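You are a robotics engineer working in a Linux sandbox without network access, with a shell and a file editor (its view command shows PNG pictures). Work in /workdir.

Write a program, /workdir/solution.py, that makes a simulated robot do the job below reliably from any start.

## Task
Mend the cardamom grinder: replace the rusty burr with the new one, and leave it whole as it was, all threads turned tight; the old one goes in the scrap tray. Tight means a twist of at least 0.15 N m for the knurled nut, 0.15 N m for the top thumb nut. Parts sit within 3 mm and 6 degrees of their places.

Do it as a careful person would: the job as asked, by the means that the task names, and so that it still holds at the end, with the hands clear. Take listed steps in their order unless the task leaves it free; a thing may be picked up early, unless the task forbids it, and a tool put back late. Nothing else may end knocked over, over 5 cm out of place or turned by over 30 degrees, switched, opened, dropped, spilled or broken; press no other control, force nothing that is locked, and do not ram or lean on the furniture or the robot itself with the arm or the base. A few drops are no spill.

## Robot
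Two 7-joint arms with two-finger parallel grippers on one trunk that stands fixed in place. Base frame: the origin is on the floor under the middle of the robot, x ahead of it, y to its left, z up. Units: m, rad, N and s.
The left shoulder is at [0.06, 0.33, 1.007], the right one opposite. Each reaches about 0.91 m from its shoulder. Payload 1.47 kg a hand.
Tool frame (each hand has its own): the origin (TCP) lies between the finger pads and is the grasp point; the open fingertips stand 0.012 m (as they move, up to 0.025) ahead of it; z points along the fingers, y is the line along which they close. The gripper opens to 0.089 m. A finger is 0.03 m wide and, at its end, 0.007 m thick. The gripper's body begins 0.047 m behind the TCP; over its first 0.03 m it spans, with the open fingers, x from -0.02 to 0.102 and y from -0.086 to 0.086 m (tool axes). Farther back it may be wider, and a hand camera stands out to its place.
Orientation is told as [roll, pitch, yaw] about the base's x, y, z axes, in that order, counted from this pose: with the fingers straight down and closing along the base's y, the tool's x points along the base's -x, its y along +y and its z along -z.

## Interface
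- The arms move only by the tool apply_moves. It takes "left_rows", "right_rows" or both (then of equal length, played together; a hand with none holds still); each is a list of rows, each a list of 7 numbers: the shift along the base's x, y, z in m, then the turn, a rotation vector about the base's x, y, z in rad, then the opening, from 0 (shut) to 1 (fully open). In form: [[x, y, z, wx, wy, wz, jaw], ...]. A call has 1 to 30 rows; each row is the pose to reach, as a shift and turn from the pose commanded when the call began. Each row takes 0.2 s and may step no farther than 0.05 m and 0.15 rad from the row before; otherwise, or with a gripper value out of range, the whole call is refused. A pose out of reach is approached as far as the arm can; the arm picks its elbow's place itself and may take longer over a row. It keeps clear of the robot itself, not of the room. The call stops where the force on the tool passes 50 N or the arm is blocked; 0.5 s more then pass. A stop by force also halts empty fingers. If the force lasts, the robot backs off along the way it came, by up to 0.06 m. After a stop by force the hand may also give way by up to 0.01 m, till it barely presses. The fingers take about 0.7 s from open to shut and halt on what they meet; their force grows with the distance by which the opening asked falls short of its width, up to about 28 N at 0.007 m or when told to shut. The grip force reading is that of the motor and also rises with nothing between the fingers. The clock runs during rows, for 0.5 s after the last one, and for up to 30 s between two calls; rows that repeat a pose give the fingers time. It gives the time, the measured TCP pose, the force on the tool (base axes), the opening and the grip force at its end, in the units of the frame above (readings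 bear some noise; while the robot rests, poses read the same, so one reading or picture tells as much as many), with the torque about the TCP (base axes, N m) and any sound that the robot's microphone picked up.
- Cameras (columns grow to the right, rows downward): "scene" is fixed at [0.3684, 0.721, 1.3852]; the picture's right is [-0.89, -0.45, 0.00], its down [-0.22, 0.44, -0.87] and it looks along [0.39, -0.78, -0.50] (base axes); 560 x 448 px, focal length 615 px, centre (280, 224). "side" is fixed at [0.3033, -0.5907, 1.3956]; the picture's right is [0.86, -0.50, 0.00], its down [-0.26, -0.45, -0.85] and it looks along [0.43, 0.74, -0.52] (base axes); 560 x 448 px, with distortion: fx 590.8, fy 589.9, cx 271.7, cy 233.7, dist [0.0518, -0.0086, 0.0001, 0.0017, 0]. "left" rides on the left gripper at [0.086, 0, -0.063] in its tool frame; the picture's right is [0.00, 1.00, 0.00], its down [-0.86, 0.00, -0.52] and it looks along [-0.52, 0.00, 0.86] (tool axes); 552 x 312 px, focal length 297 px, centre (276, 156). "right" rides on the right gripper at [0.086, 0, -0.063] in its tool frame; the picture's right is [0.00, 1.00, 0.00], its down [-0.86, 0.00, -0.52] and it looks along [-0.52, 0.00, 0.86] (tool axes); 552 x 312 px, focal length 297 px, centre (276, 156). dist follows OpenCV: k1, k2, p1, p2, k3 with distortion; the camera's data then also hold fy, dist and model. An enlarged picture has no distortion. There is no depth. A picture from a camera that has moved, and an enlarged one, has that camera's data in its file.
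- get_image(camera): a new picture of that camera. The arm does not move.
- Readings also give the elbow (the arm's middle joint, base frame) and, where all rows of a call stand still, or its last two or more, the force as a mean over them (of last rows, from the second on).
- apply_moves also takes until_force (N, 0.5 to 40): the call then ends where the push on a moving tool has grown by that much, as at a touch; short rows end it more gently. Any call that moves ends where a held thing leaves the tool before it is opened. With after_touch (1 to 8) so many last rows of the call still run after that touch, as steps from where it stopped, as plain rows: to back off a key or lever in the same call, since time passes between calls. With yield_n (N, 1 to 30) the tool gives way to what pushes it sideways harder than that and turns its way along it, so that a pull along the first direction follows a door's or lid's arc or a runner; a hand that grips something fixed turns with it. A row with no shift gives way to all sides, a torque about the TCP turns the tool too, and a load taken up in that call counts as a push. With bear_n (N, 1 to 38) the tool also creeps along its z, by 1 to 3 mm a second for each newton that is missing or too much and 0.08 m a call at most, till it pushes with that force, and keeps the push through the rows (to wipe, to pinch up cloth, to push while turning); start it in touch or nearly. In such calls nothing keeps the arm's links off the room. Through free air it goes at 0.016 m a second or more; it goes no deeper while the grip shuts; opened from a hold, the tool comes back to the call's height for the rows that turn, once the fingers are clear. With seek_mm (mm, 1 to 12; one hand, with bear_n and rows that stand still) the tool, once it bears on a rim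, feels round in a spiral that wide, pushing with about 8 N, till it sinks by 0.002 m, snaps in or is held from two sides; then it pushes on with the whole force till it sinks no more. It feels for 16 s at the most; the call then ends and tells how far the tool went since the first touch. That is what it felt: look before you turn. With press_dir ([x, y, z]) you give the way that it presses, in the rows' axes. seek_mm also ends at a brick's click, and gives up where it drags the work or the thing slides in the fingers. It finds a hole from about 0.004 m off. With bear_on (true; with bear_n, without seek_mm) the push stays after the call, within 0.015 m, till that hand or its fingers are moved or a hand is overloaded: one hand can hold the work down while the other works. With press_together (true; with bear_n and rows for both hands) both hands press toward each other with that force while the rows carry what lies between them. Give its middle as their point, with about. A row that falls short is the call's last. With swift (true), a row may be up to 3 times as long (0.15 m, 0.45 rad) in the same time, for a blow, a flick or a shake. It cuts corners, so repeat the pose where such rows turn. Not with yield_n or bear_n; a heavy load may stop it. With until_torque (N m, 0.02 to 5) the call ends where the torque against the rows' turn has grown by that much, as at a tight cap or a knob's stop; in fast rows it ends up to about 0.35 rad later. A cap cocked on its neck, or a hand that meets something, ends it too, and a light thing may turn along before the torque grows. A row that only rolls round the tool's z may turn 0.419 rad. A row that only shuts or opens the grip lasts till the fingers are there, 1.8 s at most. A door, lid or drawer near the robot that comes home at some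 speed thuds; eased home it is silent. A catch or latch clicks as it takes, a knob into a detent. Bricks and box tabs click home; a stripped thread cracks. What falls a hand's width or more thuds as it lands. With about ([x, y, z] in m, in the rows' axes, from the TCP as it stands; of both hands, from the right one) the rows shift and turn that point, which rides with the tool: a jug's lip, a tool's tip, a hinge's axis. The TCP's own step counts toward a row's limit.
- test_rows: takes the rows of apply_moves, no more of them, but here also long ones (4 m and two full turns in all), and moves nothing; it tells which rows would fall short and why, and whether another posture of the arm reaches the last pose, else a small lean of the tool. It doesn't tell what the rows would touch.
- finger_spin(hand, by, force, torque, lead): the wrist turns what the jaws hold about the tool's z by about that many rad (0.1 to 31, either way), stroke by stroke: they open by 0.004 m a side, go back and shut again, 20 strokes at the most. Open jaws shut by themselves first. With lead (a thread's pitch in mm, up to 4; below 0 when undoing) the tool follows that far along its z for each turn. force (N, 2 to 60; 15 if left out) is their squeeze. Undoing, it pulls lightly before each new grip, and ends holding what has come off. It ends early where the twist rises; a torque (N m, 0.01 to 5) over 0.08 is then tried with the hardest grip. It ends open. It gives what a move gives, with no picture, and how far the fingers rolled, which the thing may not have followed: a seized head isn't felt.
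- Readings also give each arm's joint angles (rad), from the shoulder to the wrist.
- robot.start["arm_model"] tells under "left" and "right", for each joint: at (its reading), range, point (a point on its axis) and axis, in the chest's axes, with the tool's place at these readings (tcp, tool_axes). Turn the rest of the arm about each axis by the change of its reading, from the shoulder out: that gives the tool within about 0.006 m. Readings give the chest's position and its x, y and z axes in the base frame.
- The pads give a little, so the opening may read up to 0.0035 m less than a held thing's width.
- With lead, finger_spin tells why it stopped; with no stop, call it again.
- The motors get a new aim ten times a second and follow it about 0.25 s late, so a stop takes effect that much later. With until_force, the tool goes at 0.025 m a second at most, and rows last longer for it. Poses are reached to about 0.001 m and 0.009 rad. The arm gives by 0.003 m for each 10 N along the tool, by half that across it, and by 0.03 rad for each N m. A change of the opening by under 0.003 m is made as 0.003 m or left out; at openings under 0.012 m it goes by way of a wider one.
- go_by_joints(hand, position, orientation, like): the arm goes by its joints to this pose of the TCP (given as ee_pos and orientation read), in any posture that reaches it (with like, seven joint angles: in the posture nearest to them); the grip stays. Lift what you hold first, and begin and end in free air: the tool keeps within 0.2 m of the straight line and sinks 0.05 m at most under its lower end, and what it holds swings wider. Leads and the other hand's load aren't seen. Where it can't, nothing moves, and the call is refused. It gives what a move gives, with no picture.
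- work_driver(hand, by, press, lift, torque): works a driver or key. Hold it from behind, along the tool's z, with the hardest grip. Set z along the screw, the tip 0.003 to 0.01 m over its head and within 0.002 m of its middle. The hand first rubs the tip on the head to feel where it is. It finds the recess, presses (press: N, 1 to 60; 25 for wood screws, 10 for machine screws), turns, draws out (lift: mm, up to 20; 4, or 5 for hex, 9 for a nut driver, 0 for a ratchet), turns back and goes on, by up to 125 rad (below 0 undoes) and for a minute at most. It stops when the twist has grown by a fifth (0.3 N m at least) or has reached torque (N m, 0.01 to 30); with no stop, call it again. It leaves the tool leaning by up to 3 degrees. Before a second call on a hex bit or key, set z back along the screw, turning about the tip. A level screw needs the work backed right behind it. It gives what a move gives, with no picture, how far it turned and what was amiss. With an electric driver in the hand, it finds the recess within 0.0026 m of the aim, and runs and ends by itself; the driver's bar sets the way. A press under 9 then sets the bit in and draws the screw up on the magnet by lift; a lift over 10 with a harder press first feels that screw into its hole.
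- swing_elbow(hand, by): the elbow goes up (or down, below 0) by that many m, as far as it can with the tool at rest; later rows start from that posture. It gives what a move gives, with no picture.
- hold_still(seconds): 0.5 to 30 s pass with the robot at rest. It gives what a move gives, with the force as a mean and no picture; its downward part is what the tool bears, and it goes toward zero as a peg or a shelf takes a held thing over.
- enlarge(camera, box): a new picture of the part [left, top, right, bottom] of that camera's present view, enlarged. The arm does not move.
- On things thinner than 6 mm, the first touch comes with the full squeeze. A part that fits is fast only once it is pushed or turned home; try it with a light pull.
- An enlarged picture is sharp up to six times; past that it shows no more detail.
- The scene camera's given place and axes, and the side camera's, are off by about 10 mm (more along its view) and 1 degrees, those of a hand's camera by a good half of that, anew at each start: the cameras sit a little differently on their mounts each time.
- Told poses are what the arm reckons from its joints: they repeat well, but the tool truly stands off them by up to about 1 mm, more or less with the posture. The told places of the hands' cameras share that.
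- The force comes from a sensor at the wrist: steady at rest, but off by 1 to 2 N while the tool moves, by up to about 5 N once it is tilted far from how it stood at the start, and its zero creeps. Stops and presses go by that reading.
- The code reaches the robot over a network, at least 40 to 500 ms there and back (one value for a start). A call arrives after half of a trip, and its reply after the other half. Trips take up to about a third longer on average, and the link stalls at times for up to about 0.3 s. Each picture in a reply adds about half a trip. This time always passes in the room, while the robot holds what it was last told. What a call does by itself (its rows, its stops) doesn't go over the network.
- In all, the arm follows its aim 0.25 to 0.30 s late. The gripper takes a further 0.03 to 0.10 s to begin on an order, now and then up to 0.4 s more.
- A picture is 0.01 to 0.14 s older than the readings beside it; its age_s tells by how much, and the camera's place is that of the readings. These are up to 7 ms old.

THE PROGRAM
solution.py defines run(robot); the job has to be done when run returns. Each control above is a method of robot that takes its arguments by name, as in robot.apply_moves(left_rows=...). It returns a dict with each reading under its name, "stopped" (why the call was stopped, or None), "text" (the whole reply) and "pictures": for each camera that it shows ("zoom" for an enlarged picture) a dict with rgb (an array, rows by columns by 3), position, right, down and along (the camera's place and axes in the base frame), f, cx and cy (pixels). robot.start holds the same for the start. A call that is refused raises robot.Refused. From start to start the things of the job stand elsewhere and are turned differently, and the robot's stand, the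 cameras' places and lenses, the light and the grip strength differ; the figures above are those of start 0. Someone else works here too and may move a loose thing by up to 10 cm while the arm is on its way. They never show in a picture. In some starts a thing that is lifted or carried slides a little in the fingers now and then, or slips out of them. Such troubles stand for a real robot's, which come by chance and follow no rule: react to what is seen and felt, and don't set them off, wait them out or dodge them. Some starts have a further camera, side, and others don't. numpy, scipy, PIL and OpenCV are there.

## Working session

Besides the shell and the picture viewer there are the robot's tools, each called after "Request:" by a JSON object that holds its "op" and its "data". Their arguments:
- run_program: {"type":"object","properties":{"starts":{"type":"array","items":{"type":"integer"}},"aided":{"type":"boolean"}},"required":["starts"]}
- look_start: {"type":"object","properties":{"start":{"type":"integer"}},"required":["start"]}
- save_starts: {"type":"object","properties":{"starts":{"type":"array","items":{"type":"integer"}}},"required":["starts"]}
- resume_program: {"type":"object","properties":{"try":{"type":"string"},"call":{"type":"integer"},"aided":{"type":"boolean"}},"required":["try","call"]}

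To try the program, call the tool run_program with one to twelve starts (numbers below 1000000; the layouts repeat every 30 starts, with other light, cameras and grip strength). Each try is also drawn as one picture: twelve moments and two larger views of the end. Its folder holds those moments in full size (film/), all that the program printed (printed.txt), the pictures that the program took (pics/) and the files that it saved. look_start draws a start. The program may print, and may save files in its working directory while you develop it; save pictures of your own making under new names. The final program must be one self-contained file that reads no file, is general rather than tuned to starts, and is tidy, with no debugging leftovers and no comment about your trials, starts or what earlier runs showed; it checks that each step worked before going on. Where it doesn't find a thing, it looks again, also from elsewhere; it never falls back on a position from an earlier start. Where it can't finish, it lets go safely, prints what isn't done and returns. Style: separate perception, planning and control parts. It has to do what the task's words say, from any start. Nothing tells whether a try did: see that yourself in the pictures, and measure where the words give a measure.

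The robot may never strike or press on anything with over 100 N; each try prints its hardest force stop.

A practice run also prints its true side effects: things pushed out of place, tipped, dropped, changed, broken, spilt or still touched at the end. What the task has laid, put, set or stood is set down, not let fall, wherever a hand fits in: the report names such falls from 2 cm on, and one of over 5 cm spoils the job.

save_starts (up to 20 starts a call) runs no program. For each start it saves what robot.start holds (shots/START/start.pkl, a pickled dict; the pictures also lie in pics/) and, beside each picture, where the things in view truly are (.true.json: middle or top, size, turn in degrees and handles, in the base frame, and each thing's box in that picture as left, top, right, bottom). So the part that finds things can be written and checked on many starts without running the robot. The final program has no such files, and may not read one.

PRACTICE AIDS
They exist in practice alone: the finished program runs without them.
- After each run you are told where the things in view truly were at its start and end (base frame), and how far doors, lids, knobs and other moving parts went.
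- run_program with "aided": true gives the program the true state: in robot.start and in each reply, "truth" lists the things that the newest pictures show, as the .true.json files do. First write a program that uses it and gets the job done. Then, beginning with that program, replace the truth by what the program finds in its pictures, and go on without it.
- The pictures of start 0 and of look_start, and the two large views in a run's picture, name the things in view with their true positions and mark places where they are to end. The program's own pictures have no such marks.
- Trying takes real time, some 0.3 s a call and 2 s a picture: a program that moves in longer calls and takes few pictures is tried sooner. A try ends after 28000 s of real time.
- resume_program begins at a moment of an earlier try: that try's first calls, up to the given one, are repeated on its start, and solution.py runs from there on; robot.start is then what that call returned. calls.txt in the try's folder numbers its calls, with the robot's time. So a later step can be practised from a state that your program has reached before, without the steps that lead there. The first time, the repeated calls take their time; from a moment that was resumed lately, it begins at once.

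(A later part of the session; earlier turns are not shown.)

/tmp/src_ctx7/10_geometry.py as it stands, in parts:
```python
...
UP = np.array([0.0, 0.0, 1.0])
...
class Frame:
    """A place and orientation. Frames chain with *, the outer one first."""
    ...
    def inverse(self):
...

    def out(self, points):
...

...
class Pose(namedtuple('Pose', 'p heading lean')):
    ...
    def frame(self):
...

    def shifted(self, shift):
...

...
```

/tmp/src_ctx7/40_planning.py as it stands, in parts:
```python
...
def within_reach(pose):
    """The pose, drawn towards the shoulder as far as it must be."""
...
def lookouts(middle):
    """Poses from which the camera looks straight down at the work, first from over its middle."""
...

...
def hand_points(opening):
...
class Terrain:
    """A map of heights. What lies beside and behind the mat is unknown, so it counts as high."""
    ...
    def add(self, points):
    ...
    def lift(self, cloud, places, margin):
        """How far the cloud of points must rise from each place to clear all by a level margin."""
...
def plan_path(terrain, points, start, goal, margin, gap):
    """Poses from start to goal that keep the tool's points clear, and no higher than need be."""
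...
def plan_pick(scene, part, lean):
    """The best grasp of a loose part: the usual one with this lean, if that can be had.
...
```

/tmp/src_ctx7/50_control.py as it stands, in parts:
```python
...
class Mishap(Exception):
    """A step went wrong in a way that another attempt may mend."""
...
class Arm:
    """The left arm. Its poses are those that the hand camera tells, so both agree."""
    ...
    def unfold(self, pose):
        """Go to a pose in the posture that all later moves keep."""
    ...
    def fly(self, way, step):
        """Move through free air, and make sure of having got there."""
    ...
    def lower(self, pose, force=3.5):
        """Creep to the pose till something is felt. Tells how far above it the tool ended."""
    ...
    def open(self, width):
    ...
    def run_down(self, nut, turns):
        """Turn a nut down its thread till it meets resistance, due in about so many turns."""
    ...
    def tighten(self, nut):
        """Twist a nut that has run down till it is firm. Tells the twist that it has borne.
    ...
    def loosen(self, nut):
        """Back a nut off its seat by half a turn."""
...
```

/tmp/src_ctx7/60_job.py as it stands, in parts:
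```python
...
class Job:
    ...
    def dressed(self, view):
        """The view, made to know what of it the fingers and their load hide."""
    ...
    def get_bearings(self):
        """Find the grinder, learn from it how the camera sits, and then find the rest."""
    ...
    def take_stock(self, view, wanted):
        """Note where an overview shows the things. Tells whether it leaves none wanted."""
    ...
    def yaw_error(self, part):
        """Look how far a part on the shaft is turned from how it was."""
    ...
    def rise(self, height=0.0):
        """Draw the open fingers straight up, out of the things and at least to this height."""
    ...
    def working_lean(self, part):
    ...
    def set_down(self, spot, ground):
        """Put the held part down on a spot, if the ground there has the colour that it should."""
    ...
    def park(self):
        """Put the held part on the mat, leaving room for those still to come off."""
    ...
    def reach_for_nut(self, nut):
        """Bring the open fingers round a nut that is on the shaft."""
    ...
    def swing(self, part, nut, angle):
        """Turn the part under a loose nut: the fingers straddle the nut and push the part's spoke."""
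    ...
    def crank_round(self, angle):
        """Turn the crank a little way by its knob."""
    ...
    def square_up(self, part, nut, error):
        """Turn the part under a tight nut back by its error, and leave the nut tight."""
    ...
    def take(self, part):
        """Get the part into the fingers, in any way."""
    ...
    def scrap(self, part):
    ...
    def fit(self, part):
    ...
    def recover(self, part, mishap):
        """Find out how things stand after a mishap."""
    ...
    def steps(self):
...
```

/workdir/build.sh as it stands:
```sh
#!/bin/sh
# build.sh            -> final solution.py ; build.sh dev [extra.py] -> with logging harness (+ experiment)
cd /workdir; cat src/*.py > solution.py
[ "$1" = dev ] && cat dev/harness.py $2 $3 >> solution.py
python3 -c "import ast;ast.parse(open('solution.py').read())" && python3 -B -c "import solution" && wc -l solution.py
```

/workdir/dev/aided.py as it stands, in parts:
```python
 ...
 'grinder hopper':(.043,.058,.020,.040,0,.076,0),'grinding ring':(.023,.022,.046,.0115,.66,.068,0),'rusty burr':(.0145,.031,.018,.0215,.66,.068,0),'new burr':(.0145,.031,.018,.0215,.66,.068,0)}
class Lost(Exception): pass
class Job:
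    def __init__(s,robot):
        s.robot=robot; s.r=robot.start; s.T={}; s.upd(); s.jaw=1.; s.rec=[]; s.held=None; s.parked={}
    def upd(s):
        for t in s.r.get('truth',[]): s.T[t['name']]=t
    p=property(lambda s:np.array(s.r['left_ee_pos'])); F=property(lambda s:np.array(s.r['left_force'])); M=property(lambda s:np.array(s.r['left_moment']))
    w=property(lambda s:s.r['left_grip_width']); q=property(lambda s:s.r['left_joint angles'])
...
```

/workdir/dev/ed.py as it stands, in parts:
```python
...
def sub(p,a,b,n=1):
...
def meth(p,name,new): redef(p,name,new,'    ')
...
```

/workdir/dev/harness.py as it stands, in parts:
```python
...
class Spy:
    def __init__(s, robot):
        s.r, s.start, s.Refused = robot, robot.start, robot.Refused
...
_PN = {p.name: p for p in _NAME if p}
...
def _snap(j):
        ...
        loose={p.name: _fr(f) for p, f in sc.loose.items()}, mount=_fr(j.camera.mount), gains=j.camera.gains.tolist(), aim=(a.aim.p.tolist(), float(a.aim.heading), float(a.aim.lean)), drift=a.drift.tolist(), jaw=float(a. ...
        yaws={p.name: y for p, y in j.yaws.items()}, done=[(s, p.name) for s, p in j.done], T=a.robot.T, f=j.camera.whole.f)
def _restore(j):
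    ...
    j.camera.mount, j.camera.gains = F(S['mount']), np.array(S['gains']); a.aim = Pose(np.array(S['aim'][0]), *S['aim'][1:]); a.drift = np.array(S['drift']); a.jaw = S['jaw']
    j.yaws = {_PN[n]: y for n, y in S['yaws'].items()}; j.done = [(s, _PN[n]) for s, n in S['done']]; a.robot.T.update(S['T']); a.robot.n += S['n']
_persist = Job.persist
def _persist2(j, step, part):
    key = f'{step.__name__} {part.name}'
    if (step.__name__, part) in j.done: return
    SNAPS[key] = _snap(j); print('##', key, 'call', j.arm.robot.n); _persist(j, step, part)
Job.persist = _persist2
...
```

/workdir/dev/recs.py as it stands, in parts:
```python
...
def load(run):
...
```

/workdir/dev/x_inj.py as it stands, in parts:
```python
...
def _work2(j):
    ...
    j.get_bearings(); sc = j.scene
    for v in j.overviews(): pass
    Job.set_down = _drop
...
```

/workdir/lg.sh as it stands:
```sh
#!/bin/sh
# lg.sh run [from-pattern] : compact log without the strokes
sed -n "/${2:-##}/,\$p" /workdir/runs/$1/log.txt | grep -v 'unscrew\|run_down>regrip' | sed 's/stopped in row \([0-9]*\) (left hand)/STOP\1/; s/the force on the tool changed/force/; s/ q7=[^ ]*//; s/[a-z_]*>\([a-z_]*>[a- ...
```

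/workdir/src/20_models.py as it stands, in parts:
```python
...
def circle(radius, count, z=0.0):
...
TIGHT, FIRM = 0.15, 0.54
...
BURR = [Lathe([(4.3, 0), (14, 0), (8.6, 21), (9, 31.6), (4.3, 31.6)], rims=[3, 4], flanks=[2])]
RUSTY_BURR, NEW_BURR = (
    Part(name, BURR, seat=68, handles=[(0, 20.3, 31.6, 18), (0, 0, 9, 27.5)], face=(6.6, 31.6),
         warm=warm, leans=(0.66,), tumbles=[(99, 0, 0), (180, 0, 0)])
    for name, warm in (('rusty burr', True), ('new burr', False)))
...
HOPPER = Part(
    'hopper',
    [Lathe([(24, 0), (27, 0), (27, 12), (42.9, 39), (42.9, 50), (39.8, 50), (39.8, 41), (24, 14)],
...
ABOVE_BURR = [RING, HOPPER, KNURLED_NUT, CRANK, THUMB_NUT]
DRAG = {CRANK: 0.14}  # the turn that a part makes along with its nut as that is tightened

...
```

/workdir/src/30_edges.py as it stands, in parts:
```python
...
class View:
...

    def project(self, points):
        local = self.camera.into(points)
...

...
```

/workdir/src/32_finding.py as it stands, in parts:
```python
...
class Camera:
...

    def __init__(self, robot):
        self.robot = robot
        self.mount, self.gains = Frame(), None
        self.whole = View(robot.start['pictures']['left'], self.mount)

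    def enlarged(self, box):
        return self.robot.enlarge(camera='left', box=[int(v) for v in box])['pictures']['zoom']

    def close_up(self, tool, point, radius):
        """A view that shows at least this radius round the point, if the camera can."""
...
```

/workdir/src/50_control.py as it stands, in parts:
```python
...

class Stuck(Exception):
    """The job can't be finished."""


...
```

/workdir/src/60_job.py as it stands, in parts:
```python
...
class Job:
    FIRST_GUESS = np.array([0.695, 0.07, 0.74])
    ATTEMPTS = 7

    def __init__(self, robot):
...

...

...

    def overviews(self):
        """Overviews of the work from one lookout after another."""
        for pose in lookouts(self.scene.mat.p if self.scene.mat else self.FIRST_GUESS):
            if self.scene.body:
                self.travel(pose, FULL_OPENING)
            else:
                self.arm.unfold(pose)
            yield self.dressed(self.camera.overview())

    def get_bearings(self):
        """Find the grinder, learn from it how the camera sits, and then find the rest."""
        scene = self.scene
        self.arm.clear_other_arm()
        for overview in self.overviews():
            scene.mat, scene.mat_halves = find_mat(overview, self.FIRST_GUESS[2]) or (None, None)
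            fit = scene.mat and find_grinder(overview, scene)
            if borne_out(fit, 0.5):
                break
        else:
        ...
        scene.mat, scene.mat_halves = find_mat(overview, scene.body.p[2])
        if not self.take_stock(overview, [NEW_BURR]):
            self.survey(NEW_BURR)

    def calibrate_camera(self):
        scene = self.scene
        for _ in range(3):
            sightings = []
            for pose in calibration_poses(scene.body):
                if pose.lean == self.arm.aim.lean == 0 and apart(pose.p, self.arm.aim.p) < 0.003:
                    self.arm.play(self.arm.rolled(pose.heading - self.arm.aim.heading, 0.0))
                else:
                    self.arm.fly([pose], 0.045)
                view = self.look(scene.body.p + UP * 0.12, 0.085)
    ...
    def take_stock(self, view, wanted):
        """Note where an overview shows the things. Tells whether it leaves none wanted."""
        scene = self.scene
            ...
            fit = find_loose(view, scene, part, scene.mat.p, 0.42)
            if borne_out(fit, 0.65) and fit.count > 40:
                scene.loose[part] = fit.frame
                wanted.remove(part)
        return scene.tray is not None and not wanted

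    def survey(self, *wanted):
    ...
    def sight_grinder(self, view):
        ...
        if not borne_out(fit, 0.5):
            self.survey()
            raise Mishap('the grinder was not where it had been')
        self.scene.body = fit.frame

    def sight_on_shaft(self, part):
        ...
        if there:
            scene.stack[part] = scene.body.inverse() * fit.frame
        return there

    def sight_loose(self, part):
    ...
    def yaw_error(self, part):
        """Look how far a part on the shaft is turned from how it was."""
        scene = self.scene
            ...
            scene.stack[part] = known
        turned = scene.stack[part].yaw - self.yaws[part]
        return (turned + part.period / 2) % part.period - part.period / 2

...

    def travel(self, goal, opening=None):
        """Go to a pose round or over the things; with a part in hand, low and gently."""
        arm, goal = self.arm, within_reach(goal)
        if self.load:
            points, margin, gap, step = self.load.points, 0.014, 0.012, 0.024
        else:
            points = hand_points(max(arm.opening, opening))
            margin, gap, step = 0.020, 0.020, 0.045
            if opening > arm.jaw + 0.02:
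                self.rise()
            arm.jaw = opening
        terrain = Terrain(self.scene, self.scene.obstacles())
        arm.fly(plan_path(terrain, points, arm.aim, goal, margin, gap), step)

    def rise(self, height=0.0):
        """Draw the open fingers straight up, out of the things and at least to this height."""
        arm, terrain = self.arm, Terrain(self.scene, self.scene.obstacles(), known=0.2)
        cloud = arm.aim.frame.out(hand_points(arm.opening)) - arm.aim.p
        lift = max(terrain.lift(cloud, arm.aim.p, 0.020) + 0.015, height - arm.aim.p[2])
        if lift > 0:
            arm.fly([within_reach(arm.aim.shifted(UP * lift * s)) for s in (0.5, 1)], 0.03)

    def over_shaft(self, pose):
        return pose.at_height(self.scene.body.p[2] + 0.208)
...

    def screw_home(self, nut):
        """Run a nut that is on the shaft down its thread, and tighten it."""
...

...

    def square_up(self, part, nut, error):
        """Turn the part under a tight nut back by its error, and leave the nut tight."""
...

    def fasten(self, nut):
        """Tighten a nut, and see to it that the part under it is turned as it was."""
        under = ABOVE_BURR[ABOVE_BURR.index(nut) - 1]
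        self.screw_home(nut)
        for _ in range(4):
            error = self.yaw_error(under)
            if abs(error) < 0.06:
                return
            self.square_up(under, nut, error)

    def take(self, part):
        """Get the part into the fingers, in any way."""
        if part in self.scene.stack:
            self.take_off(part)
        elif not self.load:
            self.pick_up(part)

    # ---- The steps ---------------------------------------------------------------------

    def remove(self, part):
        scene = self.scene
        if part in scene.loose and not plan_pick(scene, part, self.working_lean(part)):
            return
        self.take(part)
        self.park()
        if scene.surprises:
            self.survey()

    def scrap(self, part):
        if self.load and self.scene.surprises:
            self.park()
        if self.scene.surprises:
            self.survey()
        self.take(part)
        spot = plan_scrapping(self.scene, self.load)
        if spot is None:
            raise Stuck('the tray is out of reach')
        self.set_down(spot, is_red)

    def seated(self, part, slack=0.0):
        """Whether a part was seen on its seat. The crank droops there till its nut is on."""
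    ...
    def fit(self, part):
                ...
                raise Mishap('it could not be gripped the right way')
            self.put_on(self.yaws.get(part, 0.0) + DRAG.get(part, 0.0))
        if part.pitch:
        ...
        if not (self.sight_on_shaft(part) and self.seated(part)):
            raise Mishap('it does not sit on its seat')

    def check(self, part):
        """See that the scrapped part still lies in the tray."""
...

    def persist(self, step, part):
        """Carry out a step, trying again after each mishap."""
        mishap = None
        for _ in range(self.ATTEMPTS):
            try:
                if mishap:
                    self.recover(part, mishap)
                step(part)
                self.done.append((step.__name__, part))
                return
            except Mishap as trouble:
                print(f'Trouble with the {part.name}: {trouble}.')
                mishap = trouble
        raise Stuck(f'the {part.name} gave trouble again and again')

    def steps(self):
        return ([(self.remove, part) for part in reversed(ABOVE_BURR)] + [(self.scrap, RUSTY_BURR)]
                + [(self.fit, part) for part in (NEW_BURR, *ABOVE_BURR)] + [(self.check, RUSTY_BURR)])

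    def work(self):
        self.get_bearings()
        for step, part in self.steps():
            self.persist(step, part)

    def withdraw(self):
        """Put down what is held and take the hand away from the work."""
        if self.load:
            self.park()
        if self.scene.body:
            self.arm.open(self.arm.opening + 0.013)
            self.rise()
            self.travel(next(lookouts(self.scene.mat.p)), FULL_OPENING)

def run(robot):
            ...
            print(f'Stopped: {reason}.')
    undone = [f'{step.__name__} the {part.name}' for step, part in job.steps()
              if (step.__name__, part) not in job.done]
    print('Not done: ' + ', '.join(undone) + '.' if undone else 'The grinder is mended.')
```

```bash
cd /workdir && python3 - <<'E'
import sys; sys.path.insert(0,'dev')
from ed import *
sub(E,'''    def project(self, points):''','''    def erase(self, point, radius):
        """Blot out what shows round a point, so that whatever shows there later counts as new."""
        centre = tuple(int(pixel) for pixel in self.project(point))
        cv2.circle(self.rgb, centre, int(radius / self.pixel_size(point)), (0, 0, 0), -1)

    def project(self, points):''')
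sub(C,'''class Stuck(Exception):
    """The job can't be finished."""
''','''class Lost(Exception):
    """A part is nowhere to be seen."""


class Stuck(Exception):
    """The job can't be finished."""
''')
sub(M,"DRAG = {CRANK: 0.14}  # the turn that a part makes along with its nut as that is tightened",
"DRAG = {CRANK: (0.08, 0.06)}  # how far a part turns along as its nut runs down and is tightened")
meth(J,'__init__','''
    def __init__(self, robot):
        self.arm, self.camera, self.scene = Arm(robot), Camera(robot), Scene()
        self.load = None
        self.yaws = {}
        self.first_views = []
        self.missing = None
        self.scrapped, self.fitted = False, set()
''')
meth(J,'overviews','''
    def overviews(self):
        """Overviews of the work from one lookout after another, with what has changed in them."""
        scene = self.scene
        for index, pose in enumerate(lookouts(scene.mat.p if scene.mat else self.FIRST_GUESS)):
            if scene.body:
                self.travel(pose, FULL_OPENING)
            else:
                self.arm.unfold(pose)
            view = self.dressed(self.camera.overview())
            if self.first_views:
                view.compare(self.first_views[index], scene.mat.p[2])
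            yield view
''')
sub(J,'''        if not self.take_stock(overview, [NEW_BURR]):
            self.survey(NEW_BURR)
''','''        self.take_stock(overview, [NEW_BURR])
        views = []
        for view in self.overviews():
            if scene.tray is None or NEW_BURR not in scene.loose:
                self.take_stock(view, [] if NEW_BURR in scene.loose else [NEW_BURR])
            views.append(view)
        if scene.tray is None or NEW_BURR not in scene.loose:
            raise Stuck(f'the {"new burr" if scene.tray else "tray"} is not to be seen')
        for view in views:
            view.erase(scene.loose[NEW_BURR].out(NEW_BURR.middle), 0.025)
        self.first_views = views
''')
sub(J,'''        """Note where an overview shows the things. Tells whether it leaves none wanted."""''',
'''        """Note where an overview shows the things; wanted is left listing those still to find."""''')
sub(J,'''            if borne_out(fit, 0.65) and fit.count > 40:
                scene.loose[part] = fit.frame
                wanted.remove(part)
        return scene.tray is not None and not wanted
''','''            if evidence(fit) > 1.6:
                scene.loose[part] = fit.frame
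                wanted.remove(part)
''')
meth(J,'survey','''
    def survey(self, part=None):
        """Look over the work from one place after another, till all is accounted for."""
        self.scene.forget(part)
        wanted = [part] if part else []
        for view in self.overviews():
            self.scene.surprises = []
            self.take_stock(view, wanted)
            if not wanted:
                return
        if part in wanted:
            raise Lost(part)
''')
sub(J,'''            scene.stack[part] = scene.body.inverse() * fit.frame
        return there
''','''            scene.stack[part] = frame = scene.body.inverse() * fit.frame
            if part.solids is BURR and frame.p[2] < part.seat + 0.008:
                frame.p[2] = part.seat  # seen from straight above, its height hardly shows
        return there
''')
sub(J,'''        turned = scene.stack[part].yaw - self.yaws[part]
''','''        turned = scene.stack[part].yaw - self.yaws[part] - DRAG.get(part, (0, 0))[1]
''')
sub(J,'''"""Look how far a part on the shaft is turned from how it was."""''','''"""Look how far a part would be turned from how it was, once its nut is tightened."""''')
meth(J,'travel','''
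    def travel(self, goal, opening=None):
        """Go to a pose round or over the things; with a part in hand, low and gently.

        The hand feels its way down to a goal that is not known to be clear.
        """
        arm, goal = self.arm, within_reach(goal)
        if self.load:
            points, margin, gap, step = self.load.points, 0.014, 0.012, 0.024
        else:
            points = hand_points(max(arm.opening, opening))
            margin, gap, step = 0.020, 0.020, 0.045
            if opening > arm.jaw + 0.02:
                self.rise()
            arm.jaw = opening
        terrain = Terrain(self.scene, self.scene.obstacles())
        doubtful = max(0.0, terrain.lift(goal.frame.out(points) - goal.p, goal.p, 0.002))
        above = goal.shifted(UP * doubtful)
        arm.fly(plan_path(terrain, points, arm.aim, above, margin, gap), step)
        if doubtful and arm.lower(goal, 6) > 0.004:
            arm.fly([above], 0.012)
            raise Mishap('something is in the way')
''')
meth(J,'screw_home','')
meth(J,'square_up','')
meth(J,'fasten','''
    def fasten(self, nut):
        """Run a nut down, see to it that the part under it is turned as it was, and tighten it."""
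        arm, scene, under = self.arm, self.scene, ABOVE_BURR[ABOVE_BURR.index(nut) - 1]
        for last in (False, False, False, True):
            self.reach_for_nut(nut)
            arm.run_down(nut, (scene.stack[nut].p[2] - nut.seat) / nut.pitch - 0.2)
            arm.open(nut.opening)
            scene.stack[nut] = Frame(UP * nut.seat)
            error = self.yaw_error(under)
            self.reach_for_nut(nut)
            if abs(error) < 0.06 or last:
                break
            arm.loosen(nut)
            scene.stack[nut] = Frame(UP * (nut.seat + nut.pitch / 2))
            self.square_up(under, nut)
        twist = arm.tighten(nut)
        arm.open(nut.opening)
        if twist < TIGHT:
            raise Mishap(f'it bore a twist of only {twist:.2f} N m')
        print(f'The {nut.name} is tight: {twist:.2f} N m.')
''')
sub(J,'''    def fasten(self, nut):''','''    def square_up(self, part, nut):
        """Turn the part under a loose nut to how it was."""
        for _ in range(4):
            error = self.yaw_error(part)
            if abs(error) < 0.03:
                return
            if part is CRANK:
                self.crank_round(-np.clip(error, -0.8, 0.8))
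            else:
                self.swing(part, nut, -np.clip(error, -0.8, 0.8))

    def fasten(self, nut):''')
sub(J,"self.yaws.get(part, 0.0) + DRAG.get(part, 0.0))","self.yaws.get(part, 0.0) + sum(DRAG.get(part, ())))")
meth(J,'remove','''
    def remove(self, part):
        """Take a part off the grinder, or from wherever it has fallen, and put it on the mat."""
        scene = self.scene
        self.fitted.discard(part)
        if part in scene.loose and not plan_pick(scene, part, self.working_lean(part)):
            return
        self.take(part)
        self.park()
        if scene.surprises:
            self.survey()

    def find(self, part):
        try:
            self.survey(part)
        except Lost:
            raise Stuck(f'the {part.name} is nowhere to be seen') from None
        self.missing = None
        self.remove(part)
''')
sub(J,"        self.set_down(spot, is_red)\n","        self.set_down(spot, is_red)\n        self.scrapped = True\n")
sub(J,"            raise Mishap('it does not sit on its seat')\n","            raise Mishap('it does not sit on its seat')\n        self.fitted.add(part)\n")
sub(J,'''        self.survey()
        if self.load or not self.scene.in_tray(self.scene.loose[part].out(part.middle)):
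            self.scrap(part)
''','''        scene = self.scene
        if not self.load:
            self.survey()
        if part not in scene.loose or not scene.in_tray(scene.loose[part].out(part.middle)):
            self.scrapped = False
            self.scrap(part)
''')
meth(J,'persist','''
    def persist(self, step, part):
        """Carry out a step, trying again after each mishap. Tells whether the part is still there."""
        mishap = None
        for _ in range(self.ATTEMPTS):
            try:
                if mishap:
                    self.recover(part, mishap)
                step(part)
                return True
            except Mishap as trouble:
                print(f'Trouble with the {part.name}: {trouble}.')
                mishap = trouble
            except Lost:
                print(f'The {part.name} is out of sight.')
                self.missing = part
                return False
        raise Stuck(f'the {part.name} gave trouble again and again')
''')
meth(J,'steps','''
    def due(self):
        """The next step and its part. A missing part may lie in the hopper, so that comes off."""
        on_shaft = [part for part in ABOVE_BURR if part in self.scene.stack]
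        if self.missing:
            return (self.remove, on_shaft[-1]) if HOPPER in on_shaft else (self.find, self.missing)
        if not self.scrapped and on_shaft and not self.fitted:
            return self.remove, on_shaft[-1]
        if not self.scrapped:
            return self.scrap, RUSTY_BURR
        to_fit = [part for part in (NEW_BURR, *ABOVE_BURR) if part not in self.fitted]
        return (self.fit, to_fit[0]) if to_fit else (self.check, RUSTY_BURR)
''')
meth(J,'work','''
    def work(self):
        self.get_bearings()
        for _ in range(self.STEPS):
            step, part = self.due()
            if self.persist(step, part) and step == self.check:
                return
        raise Stuck('things keep going astray')

    def undone(self):
        return ([] if self.scrapped else ['scrap the rusty burr']) + [
            f'fit the {part.name}' for part in (NEW_BURR, *ABOVE_BURR) if part not in self.fitted]
''')
sub(J,"    ATTEMPTS = 7\n","    ATTEMPTS, STEPS = 7, 40\n")
sub(J,'''    undone = [f'{step.__name__} the {part.name}' for step, part in job.steps()
              if (step.__name__, part) not in job.done]
''','''    undone = job.undone()
''')
sub('dev/harness.py',"done=[(s, p.name) for s, p in j.done],","scrapped=j.scrapped, fitted=[p.name for p in j.fitted],")
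sub('dev/harness.py',"j.done = [(s, _PN[n]) for s, n in S['done']];","j.scrapped = S['scrapped']; j.fitted = {_PN[n] for n in S['fitted']};")
sub('dev/harness.py',"    if (step.__name__, part) in j.done: return\n","")
sub('dev/harness.py',"j.arm.robot.n); _persist(j, step, part)","j.arm.robot.n); return _persist(j, step, part)")
sub('dev/harness.py',"a.robot.n += S['n']","a.robot.n += S['n']\n    j.first_views = list(j.overviews())")
E
grep -n 'JPEG\|def run' dev/harness.py | head -3; ./build.sh dev; cat dev/t_mc.py | head -40
```

```text
41:                pic = dict(list(r['pictures'].values())[0]); pic['rgb'] = cv2.imencode('.jpg', pic['rgb'], [cv2.IMWRITE_JPEG_QUALITY, 98, cv2.IMWRITE_JPEG_SAMPLING_FACTOR, cv2.IMWRITE_JPEG_SAMPLING_FACTOR_444])[1]
84:def run(robot):
2175 solution.py
from layouts import *
import time,collections
rng=np.random.default_rng(int(sys.argv[2]) if len(sys.argv)>2 else 0); mode=sys.argv[1]
def wl(sc,p): return plan_shaft_grasp(sc,p,sc.place_of(p)).lean
def parked(s):
    sc=layout(s); sc.loose[NEW_BURR]=Frame.upright((*sc.loose[NEW_BURR].p[:2],.737),-.5)
    leans={p:wl(sc,p) for p in [RUSTY_BURR,*ABOVE_BURR]}; leans[NEW_BURR]=.66; st=dict(sc.stack)
    for p in reversed(ABOVE_BURR):
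        sc.forget(p); l={q:leans[q] for q in sc.stack if q is not RUSTY_BURR}
        x=plan_parking(sc,Load.usual(p,leans[p]),{**l,p:leans[p]}); assert x,(s,p.name)
        sc.loose[p]=Frame.upright(*x)
    sc.forget(RUSTY_BURR); x=plan_scrapping(sc,Load.usual(RUSTY_BURR,.66)); assert x,s
    sc.loose[RUSTY_BURR]=Frame.upright(*x); st[NEW_BURR]=st.pop(RUSTY_BURR)
    return sc,leans,st
C=collections.Counter(); t0=time.time()
for s in range(30):
    sc,leans,st=parked(s)
    for p in (NEW_BURR,*ABOVE_BURR):
        f0=sc.loose[p]; pk=plan_pick(sc,p,leans[p]); C[p.name,"as parked",pk and pk.serves]+=1; (pk and pk.serves) or print(s,p.name,"AS PARKED",pk and pk.pose,(f0.p-sc.body.p)[:2]*100,apart(f0.p,SHOULDER))
        for k in range(3):
            T=Terrain(sc,sc.things(without=[p]))
            for _ in range(100):
                d=level(rng.uniform(0,7))*rng.uniform(.03,.1); f=f0.moved(d,UP*rng.uniform(-.6,.6))
                if mode=='lie':
                    if not p.tumbles: break
                    f=Frame.upright(f.p,rng.uniform(0,7))*p.tumbles[rng.integers(len(p.tumbles))]
                pts=f.out(p.surface)
                if sc.on_mat(pts).all() and T.lift(pts-f.p,f.p,.010)<=1e-4: break
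            if mode=='lie' and not p.tumbles: continue
            sc.loose[p]=f; n=0
            while n<4:
                pk=plan_pick(sc,p,leans[p]); n+=1
                if pk is None: n='nopick%d'%n; break
                if pk.serves: break
                ld=Load(p,pk.pose.frame.inverse()*sc.loose[p],pk.width); sc.forget(p); x=plan_parking(sc,ld,{p:leans[p]})
                if x is None: n='nopark'; break
                g=ld.resting_pose(x.foot,x.yaw-ld.askew).frame*ld.in_hand
                if g.tilt<.62: sc.loose[p]=Frame.upright(*x)
                else:
                    ax=g.R[:,2]; sc.loose[p]=Frame.upright(x.foot,np.arctan2(ax[1],ax[0])+np.pi/2)*p.tumbles[0]
```

```bash
cd /workdir && python3 - <<'E'
import sys; sys.path.insert(0,'dev')
from ed import *
sub(J,"above = goal.shifted(UP * doubtful)","above = within_reach(goal.shifted(UP * doubtful))")
meth(J,'find','''
    def find(self, part):
        """Look for the missing part once more, and put it on the mat."""
        if self.missing:
            try:
                self.survey(part)
            except Lost:
                raise Stuck(f'the {part.name} is nowhere to be seen') from None
            self.missing = None
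        self.remove(part)
''')
sub(J,'''        if self.missing:
            return (self.remove, on_shaft[-1]) if HOPPER in on_shaft else (self.find, self.missing)
''','''        if self.missing:
            covered = HOPPER in on_shaft and self.missing.seat > HOPPER.seat
            return (self.remove, on_shaft[-1]) if covered else (self.find, self.missing)
''')
sub('dev/t_mc.py','pk.width','pk.handle.width')
E
sed -n '41,60p' dev/t_mc.py; cd dev; timeout 560 python3 t_mc.py lie 2>&1 | tail -32
```

```text
            C[p.name,mode,n]+=1
            if isinstance(n,str): print(s,p.name,n,(f.p-sc.body.p)[:2]*100,'dist %.2f'%apart(f.p,SHOULDER),'tilt %.0f'%np.degrees(f.tilt))
        sc.forget(p); sc.stack[p]=st[p]
for k in sorted(C,key=str): print(k,C[k])
print(time.time()-t0)
28 knurled nut nopick1 [ 7.17 -8.69] dist 0.70 tilt 90
29 new burr nopick1 [ -4.24 -22.81] dist 0.70 tilt 99
29 grinding ring nopick1 [ 9.95 -7.94] dist 0.76 tilt 90
29 thumb nut nopick1 [-6.65 -9.52] dist 0.61 tilt 90
('crank', 'as parked', True) 30
('crank', 'lie', 'nopick1') 1
('crank', 'lie', 2) 64
('crank', 'lie', 3) 19
('crank', 'lie', 4) 6
('grinding ring', 'as parked', True) 30
('grinding ring', 'lie', 'nopark') 1
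('grinding ring', 'lie', 'nopick1') 16
('grinding ring', 'lie', 2) 54
('grinding ring', 'lie', 3) 12
('grinding ring', 'lie', 4) 7
('hopper', 'as parked', True) 30
('knurled nut', 'as parked', True) 30
('knurled nut', 'lie', 'nopick1') 10
('knurled nut', 'lie', 2) 57
('knurled nut', 'lie', 3) 22
('knurled nut', 'lie', 4) 1
('new burr', 'as parked', False) 2
('new burr', 'as parked', True) 28
('new burr', 'lie', 'nopick1') 8
('new burr', 'lie', 2) 17
('new burr', 'lie', 3) 48
('new burr', 'lie', 4) 17
('thumb nut', 'as parked', True) 30
('thumb nut', 'lie', 'nopick1') 3
('thumb nut', 'lie', 2) 34
('thumb nut', 'lie', 3) 53
449.4122414588928
```

```bash
cd /workdir && ./build.sh dev
```

```text
2178 solution.py
```

Request:
{"op": "run_program", "data": {"starts": [31,100,101], "aided": true}}

```text
start 31: the program ran to its end; ended at 748 s after 345 calls; force stops 0; side effects: none; picture: runs/026_start31/film.png
truly, at the start (base frame, m): cardamom grinder body middle [0.663, 0.095, 0.82], turned -60.0 degrees; new burr middle [0.791, 0.07, 0.752], turned 70.0 degrees; grinding ring middle [0.663, 0.095, 0.816], turned -60.0 degrees; grinder hopper middle [0.663, 0.095, 0.842], turned -60.0 degrees; grinder crank middle [0.663, 0.065, 0.896], turned -90.0 degrees; knurled nut middle [0.663, 0.095, 0.876], turned -60.0 degrees; top thumb nut middle [0.663, 0.095, 0.903], turned -60.0 degrees; rusty burr middle [0.663, 0.095, 0.82], turned -60.0 degrees; scrap top [0.711, -0.111, 0.741], turned -100.0 degrees
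truly, at the end (base frame, m): cardamom grinder body middle [0.664, 0.095, 0.82], turned -60.0 degrees; new burr middle [0.665, 0.095, 0.82], turned 27.0 degrees; grinding ring middle [0.665, 0.095, 0.816], turned -60.0 degrees; grinder hopper middle [0.665, 0.095, 0.842], turned -60.0 degrees; grinder crank middle [0.665, 0.065, 0.896], turned -89.0 degrees; knurled nut middle [0.664, 0.095, 0.876], turned 120.0 degrees; top thumb nut middle [0.664, 0.095, 0.903], turned 73.0 degrees; rusty burr middle [0.711, -0.111, 0.756], turned -74.0 degrees; scrap top [0.711, -0.111, 0.741], turned -100.0 degrees; dry tag middle [0.61, -0.418, 0.767], turned 0.0 degrees; clean tag middle [0.61, -0.458, 0.767], turned 0.0 degrees
The knurled nut is tight: 0.57 N m.
The thumb nut is tight: 0.22 N m.
The grinder is mended.
t =748.3

start 100: the program ran to its end; ended at 758 s after 352 calls; force stops 0; side effects: none; picture: runs/026_start100/film.png
truly, at the start (base frame, m): cardamom grinder body middle [0.684, 0.108, 0.82], turned -45.0 degrees; new burr middle [0.579, -0.159, 0.752], turned -147.0 degrees; grinding ring middle [0.684, 0.108, 0.816], turned -45.0 degrees; grinder hopper middle [0.684, 0.108, 0.842], turned -45.0 degrees; grinder crank middle [0.692, 0.079, 0.896], turned -75.0 degrees; knurled nut middle [0.684, 0.108, 0.876], turned -45.0 degrees; top thumb nut middle [0.684, 0.108, 0.903], turned -45.0 degrees; rusty burr middle [0.684, 0.108, 0.82], turned -45.0 degrees; scrap top [0.702, -0.11, 0.741], turned -59.0 degrees
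truly, at the end (base frame, m): cardamom grinder body middle [0.685, 0.109, 0.82], turned -46.0 degrees; new burr middle [0.685, 0.109, 0.82], turned -133.0 degrees; grinding ring middle [0.685, 0.109, 0.816], turned -40.0 degrees; grinder hopper middle [0.685, 0.109, 0.842], turned -45.0 degrees; grinder crank middle [0.691, 0.079, 0.896], turned -78.0 degrees; knurled nut middle [0.685, 0.109, 0.876], turned 121.0 degrees; top thumb nut middle [0.685, 0.109, 0.903], turned 114.0 degrees; rusty burr middle [0.7, -0.108, 0.756], turned -60.0 degrees; scrap top [0.702, -0.11, 0.741], turned -59.0 degrees; dry tag middle [0.56, -0.468, 0.767], turned 0.0 degrees; clean tag middle [0.56, -0.508, 0.767], turned 0.0 degrees; tag block middle [0.56, -0.488, 0.735], turned -90.0 degrees
The knurled nut is tight: 0.56 N m.
The thumb nut is tight: 0.25 N m.
The grinder is mended.
t =757.5

start 101: the program ran to its end; ended at 756 s after 362 calls; force stops 0; side effects: none; picture: runs/026_start101/film.png
truly, at the start (base frame, m): cardamom grinder body middle [0.7, 0.26, 0.82], turned -90.0 degrees; new burr middle [0.672, 0.111, 0.752], turned 35.0 degrees; grinding ring middle [0.7, 0.26, 0.816], turned -90.0 degrees; grinder hopper middle [0.7, 0.26, 0.842], turned -90.0 degrees; grinder crank middle [0.685, 0.233, 0.896], turned -120.0 degrees; knurled nut middle [0.7, 0.26, 0.876], turned -90.0 degrees; top thumb nut middle [0.7, 0.26, 0.903], turned -90.0 degrees; rusty burr middle [0.7, 0.26, 0.82], turned -90.0 degrees; scrap top [0.717, -0.004, 0.741], turned 11.0 degrees
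truly, at the end (base frame, m): cardamom grinder body middle [0.7, 0.26, 0.82], turned -90.0 degrees; new burr middle [0.7, 0.26, 0.82], turned 45.0 degrees; grinding ring middle [0.7, 0.26, 0.816], turned -85.0 degrees; grinder hopper middle [0.701, 0.26, 0.842], turned -90.0 degrees; grinder crank middle [0.686, 0.234, 0.896], turned -120.0 degrees; knurled nut middle [0.7, 0.26, 0.876], turned 44.0 degrees; top thumb nut middle [0.7, 0.26, 0.903], turned 53.0 degrees; rusty burr middle [0.718, -0.004, 0.756], turned -118.0 degrees; scrap top [0.717, -0.004, 0.741], turned 11.0 degrees; clean tag middle [0.61, -0.358, 0.767], turned 0.0 degrees; dry tag middle [0.61, -0.318, 0.767], turned 0.0 degrees; tag block middle [0.61, -0.338, 0.735], turned -90.0 degrees
The knurled nut is tight: 0.58 N m.
Trouble with the thumb nut: it left the fingers.
The thumb nut is tight: 0.28 N m.
The grinder is mended.
t =755.8
```

```bash
cd /workdir; cat > tr.sh <<'E'
#!/bin/sh
# tr.sh RUN [before] [after] [width]: log round each trouble
./lg.sh $1 '.' ${4:-190} | grep -v 'pic[0-9]' | grep -B${2:-4} -A${3:-10} '^Trouble\|^Stopped\|out of sight'
E
chmod +x tr.sh; ./tr.sh 026_start101 5 14
```

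```text
279 t=585.2 pick_up>reach_down r2 p=[.6246 .1028 .7867] F=[-.6 -.1 -.1] Mz=.03 w=.038 
280 t=587.7 reach_down>lower r8 p=[.6244 .1034 .7639] F=[.1 .5 -.4] Mz=.02 w=.038 
281 t=589.1 pick_up>shut_on r1 p=[.6245 .1033 .7643] F=[.0 .3 .2] Mz=.01 w=.0238 b nut[.624 .103 .748]y57t0 
 ~ load thumb nut [ .4 -. 26.1] e=[-.3 -.1 -1.1] yaw=-17.9/57.0 tilt=.4/0
282 t=590.5 fit>pick_up r4 p=[.6253 .1028 .8159] F=[-.5 .3 .1] Mz=-.01 w=.0 crank[.689 .231 .894]y-112t7 b nut[.625 .104 .747]y64t0 STOP4: the held thing left the tool; 
Trouble with the thumb nut: it left the fingers.
283 t=591.9 recover>open r1 p=[.6253 .1026 .8157] F=[-.6 .3 -.3] Mz=.01 w=.037 
284 t=594.2 sight_on_shaft>travel r7 p=[.7017 .2596 .9473] F=[-.2 .6 -.1] Mz=-.02 w=.037 
 track sup=.87 n=542
 track sup=.12 n=86
 track sup=.17 n=86
 ~ body e=[ .1 -.8 -.5] yaw=-89.7/-90.0 tilt=.1/0 
286 t=597.4 overviews>travel r9 p=[.6037 .1634 1.2384] F=[.1 .2 -.8] Mz=-.01 w=.0884 
 track sup=.87 n=679
 track sup=.97 n=59
 find_loose sup=.94 n=85
 pick (array([.625 .103 .763]) np.float64(-.25) .0 .024 True)
 ~ body e=[ .5 -.6 -.3] yaw=-89.9/-90.0 tilt=.0/0 
 ~ thumb nut e=[-.2 -.8 .2] yaw=-14.3/64.0 tilt=.0/0 
291 t=602.3 pick_up>travel r10 p=[.6262 .1034 .8318] F=[-.1 .5 .2] Mz=.01 w=.0373 cpu=.6
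```

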